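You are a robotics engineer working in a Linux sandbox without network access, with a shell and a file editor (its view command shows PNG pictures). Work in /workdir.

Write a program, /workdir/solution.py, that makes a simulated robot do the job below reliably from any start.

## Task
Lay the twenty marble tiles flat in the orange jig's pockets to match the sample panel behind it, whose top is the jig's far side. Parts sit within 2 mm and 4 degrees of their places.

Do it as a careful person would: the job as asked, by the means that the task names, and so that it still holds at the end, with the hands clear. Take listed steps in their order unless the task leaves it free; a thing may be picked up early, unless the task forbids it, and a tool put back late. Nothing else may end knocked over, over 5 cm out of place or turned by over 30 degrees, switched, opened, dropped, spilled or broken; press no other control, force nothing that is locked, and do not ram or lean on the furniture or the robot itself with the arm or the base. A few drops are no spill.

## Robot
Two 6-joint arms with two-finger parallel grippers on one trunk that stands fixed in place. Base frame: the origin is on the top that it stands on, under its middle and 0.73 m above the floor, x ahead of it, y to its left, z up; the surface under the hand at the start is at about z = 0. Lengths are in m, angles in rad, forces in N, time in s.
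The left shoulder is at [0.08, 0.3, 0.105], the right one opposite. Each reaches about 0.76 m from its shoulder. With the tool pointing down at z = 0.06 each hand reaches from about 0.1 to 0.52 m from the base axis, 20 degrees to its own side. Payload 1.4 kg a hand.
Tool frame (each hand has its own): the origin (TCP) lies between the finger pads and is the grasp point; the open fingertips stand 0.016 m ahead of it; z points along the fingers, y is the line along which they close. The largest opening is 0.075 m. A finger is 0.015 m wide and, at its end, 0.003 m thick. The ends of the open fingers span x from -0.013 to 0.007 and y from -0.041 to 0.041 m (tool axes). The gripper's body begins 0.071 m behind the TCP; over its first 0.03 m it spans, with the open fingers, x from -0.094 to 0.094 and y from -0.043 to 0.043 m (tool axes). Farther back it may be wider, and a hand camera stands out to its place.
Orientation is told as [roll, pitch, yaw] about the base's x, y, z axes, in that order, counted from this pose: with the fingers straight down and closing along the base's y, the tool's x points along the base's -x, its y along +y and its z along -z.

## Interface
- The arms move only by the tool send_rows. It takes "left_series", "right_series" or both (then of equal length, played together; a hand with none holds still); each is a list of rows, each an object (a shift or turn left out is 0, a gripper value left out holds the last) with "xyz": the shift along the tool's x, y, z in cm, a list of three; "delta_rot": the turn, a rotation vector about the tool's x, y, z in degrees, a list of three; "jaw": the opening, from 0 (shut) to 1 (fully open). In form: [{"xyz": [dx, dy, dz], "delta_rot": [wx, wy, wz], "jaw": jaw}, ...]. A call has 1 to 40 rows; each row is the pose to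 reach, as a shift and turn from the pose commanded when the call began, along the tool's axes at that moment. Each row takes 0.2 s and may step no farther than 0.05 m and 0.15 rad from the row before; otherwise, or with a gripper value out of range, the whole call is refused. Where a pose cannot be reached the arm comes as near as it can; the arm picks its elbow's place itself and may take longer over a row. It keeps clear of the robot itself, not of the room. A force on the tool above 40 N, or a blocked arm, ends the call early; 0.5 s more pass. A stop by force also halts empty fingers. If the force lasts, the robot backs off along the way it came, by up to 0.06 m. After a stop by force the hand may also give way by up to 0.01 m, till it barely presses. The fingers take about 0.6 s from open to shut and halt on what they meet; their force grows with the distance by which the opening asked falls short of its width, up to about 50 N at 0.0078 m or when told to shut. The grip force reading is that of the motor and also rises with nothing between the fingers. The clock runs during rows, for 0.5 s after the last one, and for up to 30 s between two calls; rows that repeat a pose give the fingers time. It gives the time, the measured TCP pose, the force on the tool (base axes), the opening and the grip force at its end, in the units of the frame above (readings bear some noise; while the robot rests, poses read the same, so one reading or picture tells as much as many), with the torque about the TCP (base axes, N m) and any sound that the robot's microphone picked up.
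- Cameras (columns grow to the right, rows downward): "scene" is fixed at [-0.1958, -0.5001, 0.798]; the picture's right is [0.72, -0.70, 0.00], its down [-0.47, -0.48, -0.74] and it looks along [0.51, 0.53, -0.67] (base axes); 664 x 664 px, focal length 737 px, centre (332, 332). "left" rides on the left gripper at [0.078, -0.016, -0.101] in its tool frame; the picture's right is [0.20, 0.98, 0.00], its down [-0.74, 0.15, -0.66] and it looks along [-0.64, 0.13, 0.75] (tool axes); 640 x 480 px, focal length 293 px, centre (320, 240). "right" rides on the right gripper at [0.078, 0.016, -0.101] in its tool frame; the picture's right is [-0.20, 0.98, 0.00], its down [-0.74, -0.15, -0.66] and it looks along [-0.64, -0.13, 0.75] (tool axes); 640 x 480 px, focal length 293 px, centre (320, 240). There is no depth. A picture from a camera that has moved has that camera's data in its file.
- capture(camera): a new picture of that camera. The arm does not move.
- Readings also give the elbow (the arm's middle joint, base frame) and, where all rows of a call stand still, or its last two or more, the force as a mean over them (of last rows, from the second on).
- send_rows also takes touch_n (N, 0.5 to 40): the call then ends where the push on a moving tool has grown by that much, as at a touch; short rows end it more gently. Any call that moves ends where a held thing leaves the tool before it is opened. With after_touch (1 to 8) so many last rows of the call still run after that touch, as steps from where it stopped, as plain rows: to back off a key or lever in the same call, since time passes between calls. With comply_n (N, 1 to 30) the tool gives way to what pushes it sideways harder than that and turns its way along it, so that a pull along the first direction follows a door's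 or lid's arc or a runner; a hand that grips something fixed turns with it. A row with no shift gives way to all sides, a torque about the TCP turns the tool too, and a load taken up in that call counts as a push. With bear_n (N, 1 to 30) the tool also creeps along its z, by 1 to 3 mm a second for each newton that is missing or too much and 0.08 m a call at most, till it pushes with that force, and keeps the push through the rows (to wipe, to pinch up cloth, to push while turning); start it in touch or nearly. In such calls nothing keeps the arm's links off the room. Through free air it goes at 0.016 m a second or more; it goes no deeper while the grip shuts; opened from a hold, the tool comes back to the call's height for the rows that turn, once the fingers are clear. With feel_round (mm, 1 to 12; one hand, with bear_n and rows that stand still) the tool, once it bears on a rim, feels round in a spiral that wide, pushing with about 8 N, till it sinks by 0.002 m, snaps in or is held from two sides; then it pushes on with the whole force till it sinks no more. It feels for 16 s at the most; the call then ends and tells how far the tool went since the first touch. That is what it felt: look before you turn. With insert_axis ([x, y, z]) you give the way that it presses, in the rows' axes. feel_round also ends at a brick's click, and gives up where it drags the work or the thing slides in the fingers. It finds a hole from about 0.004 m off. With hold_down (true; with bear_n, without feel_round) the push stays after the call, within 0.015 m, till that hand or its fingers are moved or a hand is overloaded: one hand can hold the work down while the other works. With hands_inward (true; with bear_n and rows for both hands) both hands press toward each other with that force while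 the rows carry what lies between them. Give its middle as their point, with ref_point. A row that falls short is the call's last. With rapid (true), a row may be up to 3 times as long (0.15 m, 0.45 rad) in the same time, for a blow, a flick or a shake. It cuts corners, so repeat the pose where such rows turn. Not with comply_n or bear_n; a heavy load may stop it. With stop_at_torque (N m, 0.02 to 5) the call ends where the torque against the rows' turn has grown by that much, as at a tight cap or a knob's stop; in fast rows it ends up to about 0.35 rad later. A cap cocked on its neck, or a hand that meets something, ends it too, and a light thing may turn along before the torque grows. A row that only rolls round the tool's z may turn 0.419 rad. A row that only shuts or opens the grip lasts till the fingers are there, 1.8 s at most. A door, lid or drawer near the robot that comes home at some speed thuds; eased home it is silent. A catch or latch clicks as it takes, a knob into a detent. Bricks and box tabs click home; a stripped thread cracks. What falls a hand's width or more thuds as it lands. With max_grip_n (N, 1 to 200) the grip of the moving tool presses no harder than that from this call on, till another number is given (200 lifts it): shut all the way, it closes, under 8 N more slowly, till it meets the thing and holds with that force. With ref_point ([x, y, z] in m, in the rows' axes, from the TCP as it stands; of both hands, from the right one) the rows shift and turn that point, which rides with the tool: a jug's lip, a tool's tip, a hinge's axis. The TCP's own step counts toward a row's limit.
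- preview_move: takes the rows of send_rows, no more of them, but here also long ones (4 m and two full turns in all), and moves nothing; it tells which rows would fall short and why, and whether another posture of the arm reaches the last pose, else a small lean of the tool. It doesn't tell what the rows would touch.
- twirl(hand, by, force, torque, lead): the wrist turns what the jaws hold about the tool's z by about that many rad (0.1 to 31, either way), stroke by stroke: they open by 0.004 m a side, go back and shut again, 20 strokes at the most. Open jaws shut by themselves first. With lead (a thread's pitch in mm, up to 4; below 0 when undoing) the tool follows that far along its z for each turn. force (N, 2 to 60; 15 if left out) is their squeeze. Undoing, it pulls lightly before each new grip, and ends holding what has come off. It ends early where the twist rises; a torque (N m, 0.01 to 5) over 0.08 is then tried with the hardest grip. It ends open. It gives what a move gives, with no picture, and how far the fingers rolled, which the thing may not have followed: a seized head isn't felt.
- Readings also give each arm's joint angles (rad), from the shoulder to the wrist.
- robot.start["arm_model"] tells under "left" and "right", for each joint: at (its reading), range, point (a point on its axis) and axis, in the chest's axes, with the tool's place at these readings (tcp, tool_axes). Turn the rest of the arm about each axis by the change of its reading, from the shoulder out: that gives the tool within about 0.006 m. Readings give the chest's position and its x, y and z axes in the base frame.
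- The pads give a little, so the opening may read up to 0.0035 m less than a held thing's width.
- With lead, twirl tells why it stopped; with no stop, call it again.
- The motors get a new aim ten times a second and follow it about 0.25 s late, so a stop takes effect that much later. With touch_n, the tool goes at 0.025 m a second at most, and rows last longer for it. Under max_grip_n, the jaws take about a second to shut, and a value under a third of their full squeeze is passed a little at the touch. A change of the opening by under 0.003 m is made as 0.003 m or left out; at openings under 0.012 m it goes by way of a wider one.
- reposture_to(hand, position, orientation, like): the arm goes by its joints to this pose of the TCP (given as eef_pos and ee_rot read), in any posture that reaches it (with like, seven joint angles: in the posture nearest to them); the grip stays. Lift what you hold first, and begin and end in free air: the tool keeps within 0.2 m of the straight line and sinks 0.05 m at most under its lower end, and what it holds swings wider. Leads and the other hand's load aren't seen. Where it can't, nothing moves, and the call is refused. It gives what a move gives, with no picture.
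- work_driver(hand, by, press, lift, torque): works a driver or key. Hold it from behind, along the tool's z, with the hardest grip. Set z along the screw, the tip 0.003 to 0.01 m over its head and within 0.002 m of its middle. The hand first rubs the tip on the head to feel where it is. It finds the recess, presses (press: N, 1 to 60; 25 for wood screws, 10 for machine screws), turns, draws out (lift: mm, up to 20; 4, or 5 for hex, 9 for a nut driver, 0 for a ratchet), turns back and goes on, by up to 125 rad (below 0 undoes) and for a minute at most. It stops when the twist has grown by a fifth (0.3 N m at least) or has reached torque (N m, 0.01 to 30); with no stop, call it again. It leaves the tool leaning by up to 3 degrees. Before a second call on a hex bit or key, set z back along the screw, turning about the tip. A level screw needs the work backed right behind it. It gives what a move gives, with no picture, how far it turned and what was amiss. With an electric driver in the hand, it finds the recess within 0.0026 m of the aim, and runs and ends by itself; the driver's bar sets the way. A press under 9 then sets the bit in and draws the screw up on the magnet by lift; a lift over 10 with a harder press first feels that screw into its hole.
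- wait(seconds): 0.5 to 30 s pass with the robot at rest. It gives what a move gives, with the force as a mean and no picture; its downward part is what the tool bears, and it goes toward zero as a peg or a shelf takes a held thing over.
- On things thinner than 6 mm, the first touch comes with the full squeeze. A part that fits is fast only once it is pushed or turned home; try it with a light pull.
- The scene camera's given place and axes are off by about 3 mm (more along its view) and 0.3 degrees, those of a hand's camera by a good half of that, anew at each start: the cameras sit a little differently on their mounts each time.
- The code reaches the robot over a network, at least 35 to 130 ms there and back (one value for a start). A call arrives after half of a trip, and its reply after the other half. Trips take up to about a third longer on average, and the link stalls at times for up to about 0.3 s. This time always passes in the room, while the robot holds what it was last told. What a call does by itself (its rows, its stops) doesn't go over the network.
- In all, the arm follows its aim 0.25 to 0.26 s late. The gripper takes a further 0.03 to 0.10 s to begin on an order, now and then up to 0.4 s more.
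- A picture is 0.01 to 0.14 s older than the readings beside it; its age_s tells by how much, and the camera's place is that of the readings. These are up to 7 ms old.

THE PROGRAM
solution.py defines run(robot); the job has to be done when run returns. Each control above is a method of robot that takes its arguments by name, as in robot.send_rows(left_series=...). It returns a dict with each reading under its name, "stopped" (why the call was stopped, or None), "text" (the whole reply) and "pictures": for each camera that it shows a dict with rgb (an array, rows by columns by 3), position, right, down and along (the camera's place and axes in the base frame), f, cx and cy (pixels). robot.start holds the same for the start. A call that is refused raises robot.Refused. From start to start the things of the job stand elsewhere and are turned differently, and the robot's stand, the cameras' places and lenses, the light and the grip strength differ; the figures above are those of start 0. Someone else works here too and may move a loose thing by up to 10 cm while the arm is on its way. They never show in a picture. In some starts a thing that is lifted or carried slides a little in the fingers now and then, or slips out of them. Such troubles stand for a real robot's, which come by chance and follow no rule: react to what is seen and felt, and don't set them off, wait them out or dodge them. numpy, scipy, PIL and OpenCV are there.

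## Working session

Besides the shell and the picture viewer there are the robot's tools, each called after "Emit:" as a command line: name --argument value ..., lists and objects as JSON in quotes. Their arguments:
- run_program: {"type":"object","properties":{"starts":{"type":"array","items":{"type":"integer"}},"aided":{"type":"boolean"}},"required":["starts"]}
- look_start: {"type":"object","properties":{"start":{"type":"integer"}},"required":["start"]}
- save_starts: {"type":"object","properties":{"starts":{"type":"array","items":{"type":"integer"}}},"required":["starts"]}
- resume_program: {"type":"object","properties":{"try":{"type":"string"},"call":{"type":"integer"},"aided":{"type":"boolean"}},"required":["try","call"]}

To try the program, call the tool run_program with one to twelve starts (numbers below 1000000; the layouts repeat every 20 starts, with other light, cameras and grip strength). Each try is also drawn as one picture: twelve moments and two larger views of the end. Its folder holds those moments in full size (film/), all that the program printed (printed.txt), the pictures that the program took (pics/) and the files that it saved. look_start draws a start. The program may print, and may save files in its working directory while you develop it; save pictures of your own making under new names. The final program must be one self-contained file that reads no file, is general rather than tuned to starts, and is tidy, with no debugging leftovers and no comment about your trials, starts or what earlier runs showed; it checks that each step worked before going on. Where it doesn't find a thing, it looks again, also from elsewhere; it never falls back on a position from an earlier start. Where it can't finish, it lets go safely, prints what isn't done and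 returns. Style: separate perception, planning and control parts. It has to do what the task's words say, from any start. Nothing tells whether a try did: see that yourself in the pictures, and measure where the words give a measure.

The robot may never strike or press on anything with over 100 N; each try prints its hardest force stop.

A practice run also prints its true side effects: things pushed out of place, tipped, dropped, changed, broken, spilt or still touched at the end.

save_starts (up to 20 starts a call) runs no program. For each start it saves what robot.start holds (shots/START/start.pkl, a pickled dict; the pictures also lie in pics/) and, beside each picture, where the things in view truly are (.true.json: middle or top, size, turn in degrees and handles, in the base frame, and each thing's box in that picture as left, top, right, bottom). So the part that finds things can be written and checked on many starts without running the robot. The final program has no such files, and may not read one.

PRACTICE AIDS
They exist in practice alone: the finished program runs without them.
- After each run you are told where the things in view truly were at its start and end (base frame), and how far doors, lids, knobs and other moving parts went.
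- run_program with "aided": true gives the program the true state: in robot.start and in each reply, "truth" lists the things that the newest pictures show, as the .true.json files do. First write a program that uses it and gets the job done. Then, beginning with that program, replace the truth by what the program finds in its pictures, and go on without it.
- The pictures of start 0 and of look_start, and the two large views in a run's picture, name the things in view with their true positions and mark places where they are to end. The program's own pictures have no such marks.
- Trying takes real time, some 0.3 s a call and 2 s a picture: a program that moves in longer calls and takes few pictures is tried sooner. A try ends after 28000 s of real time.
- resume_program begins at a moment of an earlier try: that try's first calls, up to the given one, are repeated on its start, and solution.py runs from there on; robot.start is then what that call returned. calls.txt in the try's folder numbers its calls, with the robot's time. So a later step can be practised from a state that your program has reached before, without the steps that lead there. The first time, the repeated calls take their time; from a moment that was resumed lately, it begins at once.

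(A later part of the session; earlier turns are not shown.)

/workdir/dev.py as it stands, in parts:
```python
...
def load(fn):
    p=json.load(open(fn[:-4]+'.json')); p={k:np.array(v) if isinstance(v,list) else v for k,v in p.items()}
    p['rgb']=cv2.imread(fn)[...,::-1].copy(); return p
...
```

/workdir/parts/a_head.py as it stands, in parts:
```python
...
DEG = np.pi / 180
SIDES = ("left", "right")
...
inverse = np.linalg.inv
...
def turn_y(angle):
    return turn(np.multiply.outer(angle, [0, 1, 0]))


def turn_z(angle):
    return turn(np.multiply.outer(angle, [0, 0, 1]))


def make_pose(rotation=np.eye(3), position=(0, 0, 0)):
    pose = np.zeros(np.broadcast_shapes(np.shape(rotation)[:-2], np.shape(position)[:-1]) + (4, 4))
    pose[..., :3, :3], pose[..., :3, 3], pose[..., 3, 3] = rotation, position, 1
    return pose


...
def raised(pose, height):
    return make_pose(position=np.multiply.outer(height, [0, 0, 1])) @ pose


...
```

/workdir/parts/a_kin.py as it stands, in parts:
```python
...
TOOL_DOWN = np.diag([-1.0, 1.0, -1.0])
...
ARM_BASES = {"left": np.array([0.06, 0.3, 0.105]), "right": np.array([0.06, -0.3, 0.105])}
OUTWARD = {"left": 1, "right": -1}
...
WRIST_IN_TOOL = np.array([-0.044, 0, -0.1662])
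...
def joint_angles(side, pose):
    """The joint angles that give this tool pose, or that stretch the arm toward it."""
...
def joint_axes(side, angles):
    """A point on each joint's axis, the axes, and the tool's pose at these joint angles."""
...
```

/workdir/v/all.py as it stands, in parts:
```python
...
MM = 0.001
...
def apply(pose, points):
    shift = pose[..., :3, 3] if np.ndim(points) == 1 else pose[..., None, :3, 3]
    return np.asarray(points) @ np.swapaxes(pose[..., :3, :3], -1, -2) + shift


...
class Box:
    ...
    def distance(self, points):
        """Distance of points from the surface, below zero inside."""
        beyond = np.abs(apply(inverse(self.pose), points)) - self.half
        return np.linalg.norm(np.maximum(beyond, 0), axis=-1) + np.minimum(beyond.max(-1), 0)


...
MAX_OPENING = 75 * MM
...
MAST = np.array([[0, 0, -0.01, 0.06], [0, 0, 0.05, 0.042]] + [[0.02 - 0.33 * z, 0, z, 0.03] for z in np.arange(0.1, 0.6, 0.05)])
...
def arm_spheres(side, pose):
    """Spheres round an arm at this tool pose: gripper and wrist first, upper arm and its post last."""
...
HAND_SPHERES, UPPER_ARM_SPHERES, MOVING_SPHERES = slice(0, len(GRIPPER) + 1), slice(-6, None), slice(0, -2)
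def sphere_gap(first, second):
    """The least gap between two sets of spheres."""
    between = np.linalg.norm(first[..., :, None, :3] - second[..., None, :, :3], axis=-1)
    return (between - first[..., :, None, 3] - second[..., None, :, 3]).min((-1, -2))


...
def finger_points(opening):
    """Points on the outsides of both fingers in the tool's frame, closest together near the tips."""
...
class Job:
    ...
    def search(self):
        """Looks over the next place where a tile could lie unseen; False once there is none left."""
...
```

```bash
cd /workdir && cat parts/a_head.py parts/a_kin.py > solution.py; cat >> solution.py <<'EOF'

import pickle, time
def read_pose(reply, side):
    return make_pose(Rotation.from_euler("xyz", reply[side + "_ee_rot"]).as_matrix() @ TOOL_DOWN, reply[side + "_eef_pos"])
def run(robot):
    rng = np.random.default_rng(0); out = []
    t0 = time.time()
    for k in range(700):
        side = SIDES[k % 2]; cmd = read_pose(robot.start, side)
        swing = -OUTWARD[side] * (rng.uniform(-0.6, 2.1) if k % 4 < 2 else rng.uniform(1.0, 2.1)); twist = rng.uniform(-1.95, 1.95)
        tilt = rng.uniform(-30, 30) * DEG * (k % 3 > 0); z = rng.uniform(0.02, 0.07) if k % 5 else rng.uniform(0.07, 0.2)
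        R = turn_z(swing + twist) @ turn_y(tilt) @ TOOL_DOWN
        def at(r):
            w = ARM_BASES[side] * [1, 1, 0] + [r * np.cos(swing), r * np.sin(swing), 0]
            p = w - R @ WRIST_IN_TOOL; p[2] = z
            return make_pose(R, p)
        outward = k % 7 == 0
        line = [at(r) for r in (np.arange(0.16, 0.36, 0.007) if outward else np.arange(0.22, 0.04, -0.006))]
        a, b = joint_angles(side, cmd), joint_angles(side, line[0])
        mid = np.array([(a[0] + b[0]) / 2, -0.1, 1.9, 1.34, 0, (a[5] + b[5]) / 2]); m2 = np.r_[b[0], mid[1:5], b[5]]
        lead = list(joint_axes(side, np.array([(a + mid) / 2, mid, (mid + m2) / 2, m2]))[2])
        if outward: lead[-1] = raised(line[0], 0.0)
        poses = lead + line
        rows = [{"xyz": (l[:3, 3] * 100).tolist(), "delta_rot": Rotation.from_matrix(l[:3, :3]).as_rotvec(degrees=True).tolist()} for l in inverse(cmd) @ np.array(poses)]
        try: r = robot.preview_move(**{side + '_series': rows})['text']
        except robot.Refused as e: r = 'REF ' + str(e)
        out.append((side, np.array(poses), r, (swing, twist, tilt, z, outward)))
    pickle.dump(dict(out=out, other={s: read_pose(robot.start, s) for s in SIDES}), open('prev.pkl', 'wb'))
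    print(time.time() - t0)
EOF
```

```text
(no output)
```

Emit:
run_program --starts '[3]' --aided true

```text
start 3: the program ran to its end; ended at 92 s after 700 calls; force stops 0; side effects: none; picture: runs/011_start3/film.png
truly, at the start (base frame, m): white marble tile middle [0.15, -0.015, 0.008], turned -76.0 degrees; white marble tile middle [0.361, -0.278, 0.008], turned -69.0 degrees; green marble tile middle [0.286, 0.352, 0.008], turned -85.0 degrees; green marble tile middle [0.248, -0.142, 0.008], turned -120.0 degrees; red marble square middle [0.561, 0.298, 0.008], turned 111.0 degrees; white marble tile middle [0.239, 0.227, 0.008], turned -130.0 degrees; yellow marble square middle [0.229, -0.274, 0.008], turned -35.0 degrees; green marble tile middle [0.345, 0.398, 0.008], turned -58.0 degrees; white marble tile middle [0.099, -0.169, 0.008], turned 109.0 degrees; green marble tile middle [0.215, 0.328, 0.008], turned -123.0 degrees; green marble tile middle [0.372, 0.228, 0.008], turned -87.0 degrees; green marble tile middle [0.38, -0.17, 0.008], turned -87.0 degrees; white marble tile middle [0.531, -0.18, 0.008], turned -70.0 degrees; green marble tile middle [0.309, 0.244, 0.008], turned -84.0 degrees; red marble square middle [0.423, 0.228, 0.008], turned 83.0 degrees; white marble tile middle [0.448, -0.1, 0.008], turned -79.0 degrees
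truly, at the end (base frame, m): white marble tile middle [0.15, -0.015, 0.008], turned -76.0 degrees; white marble tile middle [0.361, -0.278, 0.008], turned -69.0 degrees; green marble tile middle [0.286, 0.352, 0.008], turned -85.0 degrees; green marble tile middle [0.248, -0.142, 0.008], turned -120.0 degrees; red marble square middle [0.561, 0.298, 0.008], turned 111.0 degrees; white marble tile middle [0.239, 0.227, 0.008], turned -130.0 degrees; yellow marble square middle [0.229, -0.274, 0.008], turned -35.0 degrees; green marble tile middle [0.345, 0.398, 0.008], turned -58.0 degrees; white marble tile middle [0.099, -0.169, 0.008], turned 109.0 degrees; green marble tile middle [0.215, 0.328, 0.008], turned -123.0 degrees; green marble tile middle [0.372, 0.228, 0.008], turned -87.0 degrees; green marble tile middle [0.38, -0.17, 0.008], turned -87.0 degrees; white marble tile middle [0.531, -0.18, 0.008], turned -70.0 degrees; green marble tile middle [0.309, 0.244, 0.008], turned -84.0 degrees; red marble square middle [0.423, 0.228, 0.008], turned 83.0 degrees; white marble tile middle [0.448, -0.1, 0.008], turned -79.0 degrees
536.1673572063446
```

```bash
cd /workdir && cat > t23.py <<'EOF'
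from dev import *
import re,collections
D=pickle.load(open('runs/011_start3/prev.pkl','rb'))
why=collections.Counter(); B=[]; OK=[]
for side,P,txt,par in D['out']:
    m=re.search(r'fall short: row ([\d, ]+) \(row (\d+): ([^;]*); short by ([\d.]+) m and ([\d.]+) rad',txt)
    if not m: why[txt[:50]]+=1; OK+=[(side,p) for p in P[4:]]; continue
    rows=[int(x) for x in m[1].split(',')]; first=int(m[2]); why[m[3],first<=5,par[4]]+=1
    if first>5:
        OK+=[(side,p) for p in P[4:first-1]]
        if 'body' in m[3]: B.append((side,P[first-2],P[first-1],float(m[4]),float(m[5]),par))
print(why)
pickle.dump((B,OK),open('v/selfcol.pkl','wb'))
B.sort(key=lambda b:(b[5][2]!=0,b[5][1]))
for side,a,b,d,ang,par in B[:150:2]:
    q=joint_angles(side,b); w=apply(b,WRIST_IN_TOOL)-ARM_BASES[side]
    arm=arm_spheres(side,b); 
    print(side[0],'sw %.2f tw %.2f tilt %.0f z %.0f out %d'%(par[0],par[1],par[2]/DEG,par[3]*1000,par[4]),'rw %.0f'%(np.hypot(*w[:2])*1000),q,d,ang,'self %.0f mast %.0f'%(sphere_gap(arm[HAND_SPHERES],arm[UPPER_ARM_SPHERES])*1000,sphere_gap(arm[MOVING_SPHERES],MAST)*1000))
EOF
python t23.py
```

```text
Counter({("the arm would meet the robot's body", False, False): 349, ("the arm would meet the robot's body", True, False): 175, 'every row is in reach': 38, ("the arm would meet the robot's body", True, True): 36, ('joint 4 at its end (1 is at the shoulder)', False, False): 30, ('joint 6 at its end (1 is at the shoulder)', True, False): 27, ('joint 4 at its end (1 is at the shoulder)', True, False): 16, ("the arm would meet the robot's body", False, True): 16, ('joint 6 at its end (1 is at the shoulder)', True, True): 10, ('joint 4 at its end (1 is at the shoulder)', True, True): 3})
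l sw -0.31 tw -1.87 tilt 0 z 63 out 0 rw 130 [-0.31 -0.56  2.47  1.23 -0.   -1.87] 0.004 0.0 self 31 mast 241
l sw -0.73 tw -1.83 tilt -0 z 45 out 0 rw 130 [-0.73 -0.55  2.54  1.15 -0.   -1.83] 0.007 0.0 self 26 mast 181
r sw 1.06 tw -1.79 tilt -0 z 29 out 0 rw 148 [ 1.06 -0.44  2.55  1.03 -0.   -1.79] 0.005 0.0 self 41 mast 54
r sw -0.27 tw -1.65 tilt 0 z 28 out 0 rw 130 [-0.27 -0.53  2.6   1.07 -0.   -1.65] 0.003 0.0 self 26 mast 191
l sw -0.68 tw -1.63 tilt -0 z 50 out 0 rw 124 [-0.68 -0.58  2.54  1.19 -0.   -1.63] 0.009 0.0 self 25 mast 194
l sw -0.81 tw -1.60 tilt 0 z 49 out 0 rw 124 [-0.81 -0.58  2.54  1.19 -0.   -1.6 ] 0.008 0.0 self 26 mast 176
r sw 1.16 tw -1.44 tilt 0 z 61 out 0 rw 148 [ 1.16 -0.48  2.44  1.18 -0.   -1.44] 0.009 0.0 self 51 mast 74
l sw -1.42 tw -1.31 tilt 0 z 38 out 0 rw 154 [-1.42 -0.43  2.51  1.06 -0.   -1.31] 0.009 0.0 self 48 mast 85
r sw 0.70 tw -1.18 tilt -0 z 22 out 0 rw 142 [ 0.7  -0.46  2.59  1.01 -0.   -1.18] 0.008 0.0 self 32 mast 110
l sw -1.06 tw -1.08 tilt -0 z 90 out 0 rw 124 [-1.06 -0.6   2.38  1.36 -0.   -1.08] 0.006 0.0 self 33 mast 167
l sw -1.34 tw -1.05 tilt 0 z 33 out 0 rw 160 [-1.34 -0.39  2.51  1.03 -0.   -1.05] 0.009 0.0 self 48 mast 96
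r sw -0.21 tw -1.00 tilt 0 z 65 out 0 rw 136 [-0.21 -0.54  2.45  1.23 -0.   -1.  ] 0.008 0.0 self 32 mast 198
r sw 1.05 tw -0.82 tilt 0 z 32 out 0 rw 160 [ 1.05 -0.39  2.51  1.02 -0.   -0.82] 0.004 0.0 self 43 mast 120
r sw -0.39 tw -0.78 tilt -0 z 39 out 0 rw 142 [-0.39 -0.49  2.53  1.09 -0.   -0.78] 0.005 0.0 self 30 mast 185
r sw 1.47 tw -0.68 tilt 0 z 20 out 0 rw 178 [ 1.47 -0.29  2.5   0.93 -0.   -0.68] 0.007 0.0 self 34 mast 57
l sw 0.12 tw -0.65 tilt 0 z 26 out 0 rw 136 [ 0.12 -0.5   2.59  1.05 -0.   -0.65] 0.007 0.0 self 9 mast 210
l sw -1.37 tw -0.55 tilt 0 z 48 out 0 rw 172 [-1.37 -0.36  2.43  1.07 -0.   -0.55] 0.007 0.0 self 19 mast 89
l sw -0.23 tw -0.49 tilt 0 z 111 out 0 rw 124 [-0.23 -0.59  2.29  1.44 -0.   -0.49] 0.009 0.0 self 11 mast 240
r sw 1.13 tw -0.48 tilt 0 z 53 out 0 rw 142 [ 1.13 -0.5   2.49  1.16 -0.   -0.48] 0.006 0.0 self -3 mast 132
r sw -0.39 tw -0.46 tilt -0 z 39 out 0 rw 124 [-0.39 -0.58  2.58  1.14 -0.   -0.46] 0.007 0.0 self -13 mast 174
r sw 1.17 tw -0.41 tilt -0 z 45 out 0 rw 136 [ 1.17 -0.52  2.53  1.14 -0.   -0.41] 0.008 0.0 self -15 mast 124
l sw -1.43 tw -0.36 tilt -0 z 36 out 0 rw 190 [-1.43 -0.26  2.41  0.99 -0.   -0.36] 0.006 0.0 self 11 mast 64
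l sw -1.40 tw -0.32 tilt 0 z 26 out 0 rw 196 [-1.4  -0.22  2.42  0.94 -0.   -0.32] 0.006 0.0 self 14 mast 57
l sw -1.64 tw -0.26 tilt 0 z 55 out 0 rw 190 [-1.64 -0.29  2.35  1.08 -0.   -0.26] 0.004 0.0 self 3 mast 40
l sw -1.65 tw -0.24 tilt 0 z 34 out 0 rw 196 [-1.65 -0.23  2.4   0.97 -0.   -0.24] 0.006 0.0 self 8 mast 33
r sw 1.03 tw -0.19 tilt -0 z 36 out 0 rw 166 [ 1.03 -0.37  2.48  1.03 -0.   -0.19] 0.005 0.0 self -17 mast 128
r sw 1.16 tw -0.15 tilt -0 z 51 out 0 rw 166 [ 1.16 -0.39  2.43  1.1  -0.   -0.15] 0.004 0.0 self -20 mast 113
l sw 0.18 tw -0.13 tilt 0 z 55 out 0 rw 196 [ 0.18 -0.26  2.33  1.07 -0.   -0.13] 0.004 0.0 self 3 mast 229
r sw 1.19 tw -0.02 tilt -0 z 62 out 0 rw 178 [ 1.19 -0.34  2.36  1.12 -0.   -0.02] 0.008 0.0 self -8 mast 109
r sw 1.00 tw 0.07 tilt -0 z 64 out 0 rw 184 [ 1.   -0.32  2.34  1.13 -0.    0.07] 0.007 0.0 self -4 mast 139
r sw 1.09 tw 0.20 tilt -0 z 57 out 0 rw 190 [ 1.09 -0.29  2.34  1.08 -0.    0.2 ] 0.005 0.0 self 1 mast 118
l sw -1.07 tw 0.23 tilt -0 z 126 out 0 rw 112 [-1.07 -0.63  2.25  1.52 -0.    0.23] 0.006 0.0 self -7 mast 167
r sw 1.12 tw 0.25 tilt -0 z 35 out 0 rw 196 [ 1.12 -0.23  2.4   0.98 -0.    0.25] 0.005 0.0 self 8 mast 102
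l sw -1.22 tw 0.30 tilt -0 z 37 out 0 rw 130 [-1.22 -0.54  2.57  1.11 -0.    0.3 ] 0.008 0.0 self -29 mast 117
l sw -1.27 tw 0.33 tilt 0 z 46 out 0 rw 142 [-1.27 -0.49  2.51  1.13 -0.    0.33] 0.008 0.0 self -22 mast 109
r sw 1.25 tw 0.35 tilt 0 z 43 out 0 rw 190 [ 1.25 -0.27  2.39  1.02 -0.    0.35] 0.005 0.0 self 10 mast 87
r sw 1.64 tw 0.40 tilt 0 z 24 out 0 rw 190 [ 1.64 -0.24  2.45  0.93 -0.    0.4 ] 0.006 0.0 self 15 mast 34
r sw 1.60 tw 0.44 tilt 0 z 39 out 0 rw 184 [ 1.6  -0.29  2.42  1.01 -0.    0.44] 0.003 0.0 self 14 mast 50
l sw -0.89 tw 0.46 tilt 0 z 49 out 0 rw 124 [-0.89 -0.58  2.54  1.19 -0.    0.46] 0.007 0.0 self -12 mast 162
r sw 1.05 tw 0.61 tilt -0 z 77 out 0 rw 130 [ 1.05 -0.57  2.42  1.29 -0.    0.61] 0.009 0.0 self 16 mast 153
l sw -1.09 tw 0.62 tilt 0 z 39 out 0 rw 148 [-1.09 -0.46  2.52  1.08 -0.    0.62] 0.008 0.0 self 16 mast 126
r sw 1.04 tw 0.90 tilt 0 z 21 out 0 rw 154 [ 1.04 -0.4   2.56  0.98 -0.    0.9 ] 0.005 0.0 self 41 mast 129
l sw -0.64 tw 0.95 tilt 0 z 25 out 0 rw 142 [-0.64 -0.47  2.58  1.02 -0.    0.95] 0.005 0.0 self 29 mast 131
r sw 0.03 tw 0.97 tilt 0 z 56 out 0 rw 142 [ 0.03 -0.5   2.47  1.17 -0.    0.97] 0.006 0.0 self 34 mast 225
l sw 0.59 tw 1.02 tilt 0 z 67 out 0 rw 136 [ 0.59 -0.54  2.44  1.23 -0.    1.02] 0.007 0.0 self 33 mast 160
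l sw -0.95 tw 1.07 tilt 0 z 63 out 0 rw 154 [-0.95 -0.45  2.42  1.17 -0.    1.07] 0.005 0.0 self 49 mast 109
l sw -1.32 tw 1.13 tilt -0 z 24 out 0 rw 178 [-1.32 -0.29  2.48  0.95 -0.    1.13] 0.004 0.0 self 67 mast 71
l sw -1.81 tw 1.20 tilt -0 z 66 out 1 rw 209 [-1.81 -0.22  2.26  1.1  -0.    1.2 ] 0.005 0.0 self 99 mast 3
r sw 1.31 tw 1.23 tilt -0 z 115 out 0 rw 112 [ 1.31 -0.64  2.3   1.48 -0.    1.23] 0.004 0.0 self 36 mast 146
l sw -1.13 tw 1.24 tilt -0 z 55 out 0 rw 160 [-1.13 -0.42  2.43  1.12 -0.    1.24] 0.005 0.0 self 55 mast 84
l sw 0.37 tw 1.30 tilt 0 z 32 out 0 rw 130 [ 0.37 -0.54  2.59  1.09 -0.    1.3 ] 0.007 0.0 self 24 mast 180
r sw 1.19 tw 1.34 tilt -0 z 48 out 0 rw 136 [ 1.19 -0.52  2.52  1.15 -0.    1.34] 0.008 0.0 self 33 mast 127
l sw -0.50 tw 1.44 tilt -0 z 64 out 0 rw 124 [-0.5  -0.59  2.48  1.25 -0.    1.44] 0.004 0.0 self 30 mast 137
r sw 0.71 tw 1.52 tilt 0 z 38 out 0 rw 124 [ 0.71 -0.57  2.58  1.14 -0.    1.52] 0.009 0.0 self 25 mast 190
l sw -0.22 tw 1.62 tilt -0 z 65 out 0 rw 124 [-0.22 -0.59  2.48  1.26 -0.    1.62] 0.004 0.0 self 31 mast 181
r sw 0.66 tw 1.67 tilt -0 z 24 out 0 rw 130 [ 0.66 -0.53  2.61  1.05 -0.    1.67] 0.003 0.0 self 26 mast 190
l sw 0.51 tw 1.71 tilt -0 z 55 out 0 rw 124 [ 0.51 -0.59  2.52  1.21 -0.    1.71] 0.008 0.0 self 25 mast 159
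l sw 0.20 tw 1.84 tilt 0 z 61 out 0 rw 130 [ 0.2  -0.56  2.48  1.22 -0.    1.84] 0.004 0.0 self 31 mast 196
l sw -0.63 tw 1.93 tilt -0 z 52 out 0 rw 130 [-0.63 -0.56  2.52  1.18 -0.    1.93] 0.009 0.0 self 26 mast 128
r sw 0.09 tw -1.95 tilt -11 z 33 out 0 rw 136 [ 0.09 -0.49  2.54  1.16 -0.18 -1.96] 0.004 0.0 self 26 mast 225
r sw 1.92 tw -1.89 tilt 13 z 122 out 1 rw 216 [ 1.92 -0.23  2.1   1.2   0.22 -1.9 ] 0.009 0.0 self 116 mast -4
l sw -0.91 tw -1.87 tilt 4 z 63 out 0 rw 130 [-0.91 -0.57  2.49  1.2   0.06 -1.87] 0.007 0.0 self 30 mast 164
r sw 0.08 tw -1.83 tilt 26 z 22 out 0 rw 94 [ 0.08 -0.73  2.84  0.9   0.43 -1.85] 0.008 0.0 self 7 mast 186
r sw 1.41 tw -1.80 tilt -17 z 44 out 1 rw 216 [ 1.41 -0.15  2.27  1.09 -0.29 -1.81] 0.007 0.0 self 103 mast -4
r sw -0.52 tw -1.78 tilt -12 z 25 out 0 rw 130 [-0.52 -0.52  2.58  1.12 -0.21 -1.78] 0.004 0.0 self 25 mast 169
r sw 0.91 tw -1.73 tilt 3 z 21 out 0 rw 142 [ 0.91 -0.46  2.6   0.99  0.05 -1.73] 0.006 0.0 self 36 mast 72
l sw -1.15 tw -1.63 tilt -2 z 36 out 0 rw 136 [-1.15 -0.51  2.55  1.1  -0.04 -1.63] 0.007 0.0 self 35 mast 120
l sw -1.27 tw -1.59 tilt -1 z 67 out 0 rw 118 [-1.27 -0.62  2.48  1.29 -0.01 -1.59] 0.008 0.0 self 28 mast 132
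r sw 1.28 tw -1.57 tilt -19 z 103 out 0 rw 112 [ 1.28 -0.64  2.33  1.46 -0.33 -1.57] 0.003 0.0 self 37 mast 108
r sw 0.39 tw -1.54 tilt 8 z 66 out 0 rw 124 [ 0.39 -0.59  2.5   1.23  0.14 -1.54] 0.007 0.0 self 28 mast 148
r sw 1.33 tw -1.48 tilt -20 z 27 out 0 rw 154 [ 1.33 -0.43  2.53  1.   -0.36 -1.47] 0.008 0.0 self 53 mast 71
r sw 1.38 tw -1.45 tilt 27 z 137 out 0 rw 106 [ 1.38 -0.65  2.37  1.49  0.46 -1.44] 0.007 0.0 self 29 mast 120
l sw -1.60 tw -1.42 tilt 22 z 46 out 0 rw 154 [-1.6  -0.37  2.56  1.01  0.38 -1.41] 0.007 0.0 self 49 mast 61
r sw 1.03 tw -1.38 tilt 19 z 54 out 0 rw 154 [ 1.03 -0.39  2.52  1.08  0.32 -1.37] 0.006 0.0 self 50 mast 71
l sw -1.78 tw -1.29 tilt -22 z 52 out 1 rw 216 [-1.78 -0.21  2.29  0.95 -0.37 -1.27] 0.01 0.0 self 117 mast -1
```

```bash
cd /workdir && cat > t24.py <<'EOF'
from dev import *
from scipy.optimize import least_squares
B,OK=pickle.load(open('v/selfcol.pkl','rb'))
def bound(a,b,d):
    v=a[:3,3]-b[:3,3]; return make_pose(b[:3,:3],b[:3,3]+v/np.linalg.norm(v)*d)
S={s:np.array([bound(a,b,d) for side,a,b,d,ang,par in B if side==s and ang<.01]) for s in SIDES}
K={s:np.array([p for side,p in OK if side==s])[::3] for s in SIDES}
FP=finger_points(MAX_OPENING)
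def prep(s,P):
    arm=arm_spheres(s,P); base=ARM_BASES[s]*[1,1,0]
    return dict(f=apply(P,FP)-base, hand=arm[:,HAND_SPHERES], arm=arm, base=base, P=P,s=s, mast=sphere_gap(arm[:,MOVING_SPHERES],MAST))
PS=[prep(s,S[s]) for s in SIDES]; PK=[prep(s,K[s]) for s in SIDES]
def hull(p,x):
    hx,hy,z1,sx,sy,x0=x
    ax,ay,z=np.abs(p[...,0]-x0),np.abs(p[...,1]),p[...,2]
    return np.max([ax-hx,ay-hy,((ay-hy)*sy+(z-z1))/np.hypot(1,sy),((ax-hx)*sx+(z-z1))/np.hypot(1,sx)],axis=0)
def parts(d,x):
    g1=hull(d['f'],x[:6]).min(-1)
    h=d['hand'].copy(); h[...,3]+=np.r_[x[6],x[6],x[7],x[7],x[8],x[8],x[9],x[10],x[11],x[12]]
    g2=sphere_gap(h,d['arm'][:,UPPER_ARM_SPHERES])
    g3=(hull(h[...,:3]-d['base'],x[:6])-h[...,3]).min(-1)+x[14]
    return np.array([g1,g2,g3,d['mast']-x[13]])
def res(x):
    r=[]
    for d in PS:
        g=parts(d,x).min(0); r.append(np.where(g>0,g,g*.35))
    for d in PK: r.append(.15*np.minimum(parts(d,x).min(0),0))
    return np.concatenate(r+[.05*(x-x0)*np.r_[1,1,1,.01,.01,[1]*10]])/MM
x0=np.r_[.055,.115,.035,3,.8,0,[0.]*9]
r=least_squares(res,x0,loss='soft_l1',f_scale=2,x_scale=np.r_[.01,.01,.01,1,.3,[.01]*10],max_nfev=40)
x=r.x; print(np.round(x*1000,1))
for d in PS:
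    p=parts(d,x); g=p.min(0)/MM; print(np.percentile(g,[0,5,25,50,75,95,100]),np.bincount(p.argmin(0)))
    for k in range(4): print('  ',k,np.percentile(g[p.argmin(0)==k],[0,5,25,50,75,95,100]) if (p.argmin(0)==k).any() else '')
    for i in np.argsort(-g)[:6]: print('    ',joint_angles(d['s'],d['P'][i]),d['P'][i][:3,3]*1000,p[:,i]*1000)
for d in PK: g=parts(d,x).min(0)/MM; print(np.percentile(g,[0,1,5,10,25]))
EOF
python t24.py
```

```text
[   39.    115.2    46.4 38379.3  1034.     15.1     7.6    -2.8    -4.5    -3.1    -0.      0.      0.     10.8    -9.5]
[-30.52 -16.3  -10.21  -3.32   2.17   9.57  20.36] [92  7 68 10]
   0 [-22.07 -14.17 -10.22  -3.6    1.64   8.98  13.34]
   1 [-17.21 -16.5  -13.94  -0.67   9.7   11.41  11.63]
   2 [-30.52 -20.45  -8.2   -3.11   3.16   7.58  13.15]
   3 [-18.67 -15.69  -8.27  -2.8    4.54  17.57  20.36]
     [-1.53 -0.17  2.29  1.02 -0.    0.22] [ 57.23 126.68  47.89] [39.87 25.4  32.34 20.36]
     [-1.7  -0.3   2.16  0.93  0.24  0.58] [ 45.64  58.99 104.1 ] [106.74  85.85  71.38  14.17]
     [-0.15 -0.57  2.51  1.16  0.46  1.48] [197.46 314.21  52.4 ] [ 13.34  37.42  18.69 188.88]
     [-1.65 -0.21  2.38  0.97 -0.   -0.24] [ 57.84 140.35  33.64] [23.6  16.68 13.15 18.4 ]
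     [-0.53 -0.41  2.55  0.65 -0.15 -0.39] [226.87 192.57  25.66] [ 44.59  29.21  11.89 198.89]
     [ 0.09 -0.37  2.4   1.26  0.08 -0.46] [153.23 340.98  65.67] [ 16.17  11.63  22.5  211.11]
[-36.5  -23.25 -13.39  -7.86   0.49   8.78  25.93] [94 19 68  7]
   0 [-20.49 -16.67 -11.7   -7.4    0.1    8.43  12.76]
   1 [-25.13 -22.84 -17.45 -13.39   0.54  15.81  25.93]
   2 [-36.5  -27.12 -17.55  -7.42   0.51   7.53  13.76]
   3 [-15.31 -14.45 -11.1   -7.79  -4.89  11.13  16.98]
     [ 1.38 -0.62  2.36  1.47  0.46 -1.44] [ -32.4  -180.92  136.52] [ 34.79  25.93  28.46 103.2 ]
     [ 1.64 -0.26  2.42  0.76 -0.29 -0.91] [ 58.96 -82.82  29.97] [43.22 92.74 32.83 16.98]
     [ 1.59 -0.22  2.36  1.   -0.    0.24] [  67.84 -141.64   40.64] [25.33 14.68 16.48 29.85]
     [ 1.47 -0.19  2.37  0.97 -0.    0.16] [  82.65 -138.91   34.06] [36.44 16.47 13.76 32.86]
     [ 1.08 -0.69  2.34  1.48 -0.07  1.85] [ 163.2  -222.03  113.68] [ 12.76  22.22  22.31 157.14]
     [-0.01 -0.44  2.55  1.02 -0.    0.88] [ 180.54 -334.79   27.87] [ 11.38  38.39  17.39 213.25]
[-31.4  -16.07  -8.21  -2.48   8.38]
[-36.06 -24.18 -12.21  -6.99   4.56]
```

```bash
cd /workdir && cat > t25.py <<'EOF'
from dev import *
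from scipy.optimize import least_squares
B,OK=pickle.load(open('v/selfcol.pkl','rb'))
def bound(a,b,d):
    v=a[:3,3]-b[:3,3]; return make_pose(b[:3,:3],b[:3,3]+v/np.linalg.norm(v)*d)
rows=[]
for side,a,b,d,ang,par in B:
    if ang>.01 or par[4]: continue
    p=bound(a,b,d); q=joint_angles(side,p); w=apply(p,WRIST_IN_TOOL)-ARM_BASES[side]; o=OUTWARD[side]
    if abs(par[2])<8*DEG: rows.append((-o*q[0],-o*q[5],par[2]/DEG,p[2,3]*1000,np.hypot(*w[:2])*1000,o))
R=np.array(rows)
for lo,hi in((-1,.7),(.7,1.2),(1.2,1.45),(1.45,2.2)):
    r=R[(R[:,0]>lo)&(R[:,0]<=hi)]; r=r[np.argsort(r[:,1])]
    print(lo,hi,' | '.join('%.2f %.2f t%.0f z%.0f: %.0f'%tuple(x[:5]) for x in r))
EOF
python t25.py
```

```text
-1 0.7 0.60 -1.95 t0 z50: 140 | 0.63 -1.93 t-0 z52: 139 | -0.20 -1.84 t0 z61: 134 | -0.30 -1.82 t0 z102: 109 | 0.12 -1.72 t-0 z58: 131 | -0.51 -1.71 t-0 z55: 132 | -0.27 -1.65 t0 z28: 133 | 0.60 -1.63 t-1 z42: 133 | 0.22 -1.62 t-0 z65: 128 | 0.50 -1.60 t-0 z61: 128 | 0.39 -1.54 t8 z66: 131 | 0.40 -1.46 t3 z30: 134 | -0.20 -1.44 t0 z68: 126 | 0.50 -1.44 t-0 z64: 128 | -0.22 -1.36 t-0 z30: 136 | -0.37 -1.30 t0 z32: 137 | 0.24 -1.28 t0 z60: 135 | 0.55 -1.27 t-0 z47: 138 | 0.32 -1.26 t-3 z59: 136 | 0.70 -1.18 t-0 z22: 150 | -0.59 -1.02 t0 z67: 143 | -0.21 -1.00 t0 z65: 144 | 0.64 -0.95 t0 z25: 147 | -0.59 -0.90 t-8 z33: 139 | -0.24 -0.86 t2 z36: 150 | -0.39 -0.78 t-0 z39: 147 | 0.30 -0.63 t4 z35: 148 | -0.32 -0.50 t4 z38: 142 | -0.39 -0.46 t-0 z39: 131 | -0.26 -0.45 t-0 z120: 131 | 0.37 -0.30 t0 z116: 124 | -0.28 -0.28 t0 z39: 139 | 0.69 -0.28 t-5 z49: 132 | 0.36 -0.17 t6 z21: 184 | 0.22 -0.17 t-0 z94: 115 | -0.27 0.00 t-0 z42: 201 | -0.56 0.11 t-4 z33: 204 | -0.18 0.13 t0 z55: 200 | -0.15 0.15 t7 z24: 215 | -0.07 0.18 t-5 z38: 200 | 0.28 0.33 t-0 z70: 177 | -0.39 0.49 t0 z38: 180 |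 0.23 0.49 t0 z111: 133 | -0.12 0.65 t0 z26: 143 | -0.26 0.82 t5 z48: 156 | -0.01 0.88 t-0 z28: 149 | 0.36 0.92 t6 z30: 153 | 0.03 0.97 t0 z56: 148 | 0.59 1.07 t0 z29: 145 | 0.10 1.13 t-7 z66: 138 | -0.58 1.24 t-5 z39: 139 | 0.68 1.63 t-0 z50: 133 | 0.66 1.67 t-0 z24: 133 | 0.05 1.74 t1 z56: 135 | -0.40 1.85 t-0 z27: 137 | 0.31 1.87 t0 z63: 134
0.7 1.2 1.04 -1.90 t0 z26: 152 | 0.93 -1.90 t-4 z62: 134 | 1.06 -1.79 t-0 z29: 153 | 0.87 -1.75 t0 z25: 146 | 0.91 -1.73 t3 z21: 148 | 1.09 -1.65 t0 z26: 158 | 1.16 -1.61 t0 z63: 149 | 1.16 -1.44 t0 z61: 157 | 1.07 -1.42 t3 z63: 154 | 0.83 -1.40 t0 z59: 147 | 1.07 -1.30 t-7 z36: 160 | 1.01 -1.28 t-0 z127: 113 | 0.94 -1.27 t2 z61: 159 | 1.13 -1.24 t-0 z55: 165 | 1.02 -1.23 t0 z50: 162 | 1.18 -1.18 t0 z67: 167 | 1.20 -1.09 t5 z60: 176 | 1.13 -1.08 t0 z59: 169 | 0.95 -1.07 t0 z63: 159 | 1.04 -0.95 t0 z68: 164 | 1.05 -0.82 t0 z32: 164 | 1.09 -0.62 t0 z39: 156 | 1.10 -0.61 t-0 z57: 157 | 1.13 -0.48 t0 z53: 148 | 0.89 -0.46 t0 z49: 131 | 1.17 -0.41 t-0 z45: 144 | 1.04 -0.39 t-0 z29: 134 | 1.19 -0.34 t0 z56: 137 | 1.05 -0.33 t0 z65: 138 | 1.02 -0.26 t0 z25: 163 | 1.19 -0.24 t5 z40: 157 | 1.07 -0.23 t-0 z126: 118 | 1.05 -0.20 t-0 z56: 152 | 1.03 -0.19 t-0 z36: 171 | 1.16 -0.15 t-0 z51: 170 | 1.19 -0.02 t-0 z62: 186 | 0.96 0.06 t1 z64: 191 | 1.00 0.07 t-0 z64: 191 | 1.01 0.07 t-3 z42: 201 | 1.09 0.20 t-0 z57: 195 | 1.12 0.25 t-0 z35: 201 | 0.81 0.27 t1 z51: 196 | 0.92 0.38 t0 z43: 193 | 1.12 0.49 t-5 z51: 172 | 0.88 0.51 t0 z21: 178 | 1.14 0.52 t-7 z32: 171 | 1.09 0.57 t1 z41: 172 | 1.05 0.61 t-0 z77: 139 | 1.08 0.63 t-4 z44: 162 | 1.12 0.68 t3 z39: 172 | 1.12 0.79 t1 z45: 161 | 1.18 0.80 t0 z55: 162 | 1.04 0.90 t0 z21: 159 | 1.07 0.98 t-0 z54: 148 | 1.06 1.02 t3 z64: 145 | 1.06 1.08 t-0 z90: 130 | 0.77 1.23 t-0 z24: 137 | 1.19 1.34 t-0 z48: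 144 | 0.71 1.52 t0 z38: 133 | 0.93 1.56 t-3 z40: 133 | 0.94 1.58 t-0 z24: 139 | 0.81 1.60 t0 z49: 132 | 1.09 1.63 t-4 z45: 133 | 1.15 1.63 t-2 z36: 143 | 1.06 1.70 t-0 z47: 135 | 0.73 1.83 t-0 z45: 137 | 1.08 1.85 t4 z114: 102 | 0.91 1.87 t4 z63: 137
1.2 1.45 1.31 -1.80 t-4 z60: 148 | 1.20 -1.51 t0 z58: 154 | 1.40 -1.33 t0 z24: 173 | 1.29 -1.28 t3 z53: 166 | 1.32 -1.13 t-0 z24: 182 | 1.22 -0.71 t0 z43: 171 | 1.28 -0.67 t-0 z54: 173 | 1.36 -0.66 t6 z46: 194 | 1.23 -0.51 t5 z48: 179 | 1.23 -0.35 t-4 z70: 127 | 1.27 -0.33 t0 z46: 150 | 1.22 -0.30 t-0 z37: 138 | 1.41 -0.18 t8 z20: 184 | 1.29 -0.15 t-3 z67: 156 | 1.31 0.06 t-6 z33: 202 | 1.34 0.06 t0 z59: 196 | 1.23 0.20 t1 z26: 208 | 1.45 0.27 t2 z25: 205 | 1.40 0.32 t0 z26: 202 | 1.25 0.35 t0 z43: 195 | 1.43 0.36 t-0 z36: 196 | 1.36 0.48 t2 z24: 187 | 1.35 0.48 t-0 z44: 179 | 1.23 0.49 t-0 z94: 133 | 1.37 0.55 t0 z48: 179 | 1.27 0.97 t0 z22: 173 | 1.21 1.05 t0 z131: 120 | 1.34 1.05 t0 z33: 169 | 1.22 1.20 t-1 z69: 133 | 1.31 1.23 t-0 z115: 116 | 1.27 1.27 t-4 z62: 149 | 1.42 1.31 t0 z38: 163 | 1.23 1.53 t-2 z58: 130 | 1.27 1.59 t-1 z67: 126
1.45 2.2 1.49 -0.81 t2 z63: 183 | 1.47 -0.68 t0 z20: 185 | 1.52 -0.21 t-3 z77: 107 | 1.58 -0.14 t-0 z58: 168 | 1.47 0.16 t0 z34: 206 | 1.59 0.24 t-0 z41: 201 | 1.65 0.24 t0 z34: 202 | 1.64 0.26 t0 z55: 194 | 1.64 0.40 t0 z24: 196 | 1.72 0.42 t-0 z45: 188 | 1.60 0.44 t0 z39: 187 | 1.68 0.45 t0 z69: 172 | 1.66 0.46 t-0 z42: 182 | 1.71 0.56 t4 z45: 188 | 1.62 0.58 t-6 z34: 164 | 1.50 0.62 t-0 z22: 186 | 1.63 0.69 t6 z114: 145 | 1.60 0.72 t-7 z22: 173 | 1.70 0.77 t8 z33: 197 | 1.52 0.92 t-1 z26: 185 | 1.56 1.00 t-0 z50: 175 | 1.48 1.02 t7 z36: 177 | 1.50 1.09 t0 z38: 172 | 1.49 1.18 t-0 z50: 164
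```

```bash
cd /workdir && cat > t26.py <<'EOF'
from dev import *
from scipy.optimize import least_squares
B,OK=pickle.load(open('v/selfcol.pkl','rb'))
def bound(a,b,d):
    v=a[:3,3]-b[:3,3]; return make_pose(b[:3,:3],b[:3,3]+v/np.linalg.norm(v)*d)
M=np.diag([1.,-1,1,1])
def mir(s,p): return p if s=='right' else M@p@M
S=np.array([mir(side,bound(a,b,d)) for side,a,b,d,ang,par in B if ang<.01])
K=np.array([mir(side,p) for side,p in OK])[::4]
base=ARM_BASES['right']*[1,1,0]
def prep(P):
    arm=arm_spheres('right',P); return dict(P=P,arm=arm,mast=sphere_gap(arm[:,MOVING_SPHERES],MAST))
PS,PK=prep(S),prep(K)
# hand spheres: tip, mid finger, root, body (mirrored), camera, motor
x0=np.array([0,38,10,8, -10,42,-15,14, -30,48,-50,24, -45,35,-85,30,  82,16,-106,22, -44,-120,34,  0,40,100,50,10,  0,105,48, 0,60,42, 10, 0],float)
def parts(d,x):
    x=x*MM; sp=[x[i:i+4]*[1,s,1,1] for i in (0,4,8,12) for s in (1,-1)]+[x[16:20],np.array([x[20],0,x[21],x[22]])]; sp=np.array(sp)
    c=apply(d['P'],sp[:,:3])-base; r=sp[:,3]
    box=Box(make_pose(position=[x[23],0,0]),x[24:27])
    g1=box.distance(c)-r-x[27]
    g2=np.min([np.linalg.norm(c-[x[i],0,x[i+1]],axis=-1)-r-x[i+2] for i in (28,31)],axis=0)
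    g3=sphere_gap(np.concatenate([c+base,np.broadcast_to(r[:,None],c.shape[:-1]+(1,))],-1),d['arm'][:,-6:-2])-x[35]
    return np.c_[g1,g2,g3,d['mast']-x[34]]
def res(x):
    g=parts(PS,x).min(1); return np.r_[np.where(g>0,g,g*.6)/MM,.25*np.minimum(parts(PK,x).min(1),0)/MM,.06*(x-x0)]
best=None
rng=np.random.default_rng(0)
for k in range(4):
    r=least_squares(res,x0+rng.normal(0,6,len(x0))*(k>0),loss='soft_l1',f_scale=2,max_nfev=60,diff_step=None,x_scale=10); print(r.cost)
    if best is None or r.cost<best.cost: best=r
x=best.x; print(np.round(x).astype(int).tolist())
p=parts(PS,x); g=p.min(1)/MM; print(np.percentile(g,[0,5,25,50,75,95,100]),np.bincount(p.argmin(1)))
for i in np.argsort(-g)[:8]: print('    ',joint_angles('right',S[i]),S[i][:3,3]*1000,p[i].argmin(),g[i])
print(np.percentile(parts(PK,x).min(1)/MM,[0,1,5,10,25]))
EOF
time python t26.py
```

```text
651.7201431256818
628.0775267905499
631.156160410885
1134.518508353507
[5, 41, -1, 16, -19, 36, -22, 28, -1, 56, -58, 24, -65, 48, -70, 34, 89, 21, -126, 24, -44, -120, 34, -1, 2, 70, 47, 33, -3, 104, 57, 0, 60, 42, 8, -1]
[-15.48  -5.74  -2.17  -0.56   0.66   3.14  23.55] [39 44 17  9  8 10 10  4  0  0  4  8  2  1 22 42 21 22 30  0 55 17]
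     [ 1.53 -0.17  2.29  1.02 -0.   -0.22] [  57.23 -126.68   47.89] 21 23.54813619972701
     [ 1.64 -0.26  2.42  0.76 -0.29 -0.91] [ 58.96 -82.82  29.97] 21 20.174792685288022
     [ 1.7  -0.3   2.16  0.93 -0.24 -0.58] [ 45.64 -58.99 104.1 ] 21 17.365359052315846
     [ 1.2  -0.17  2.4   0.81  0.43 -1.81] [ 44.01 -38.84  57.41] 21 9.110623832905322
     [ 1.16 -0.41  2.6   0.94 -0.49  1.58] [ 227.24 -208.67   53.35] 6 8.85231063929201
     [ 1.07 -0.44  2.39  1.28  0.35  1.84] [ 114.86 -162.97   63.92] 2 5.2775142623653
     [ 0.14 -0.29  2.41  0.84  0.02  0.13] [ 242.68 -276.18   35.4 ] 18 4.585700911990092
     [-0.39 -0.18  2.38  1.24 -0.3   0.76] [ 130.65 -413.35   64.72] 0 4.569523036194553
[-13.33  -3.74  -0.25   2.95  14.2 ]
real	0m26.956s
user	0m41.116s
sys	0m0.076s
```

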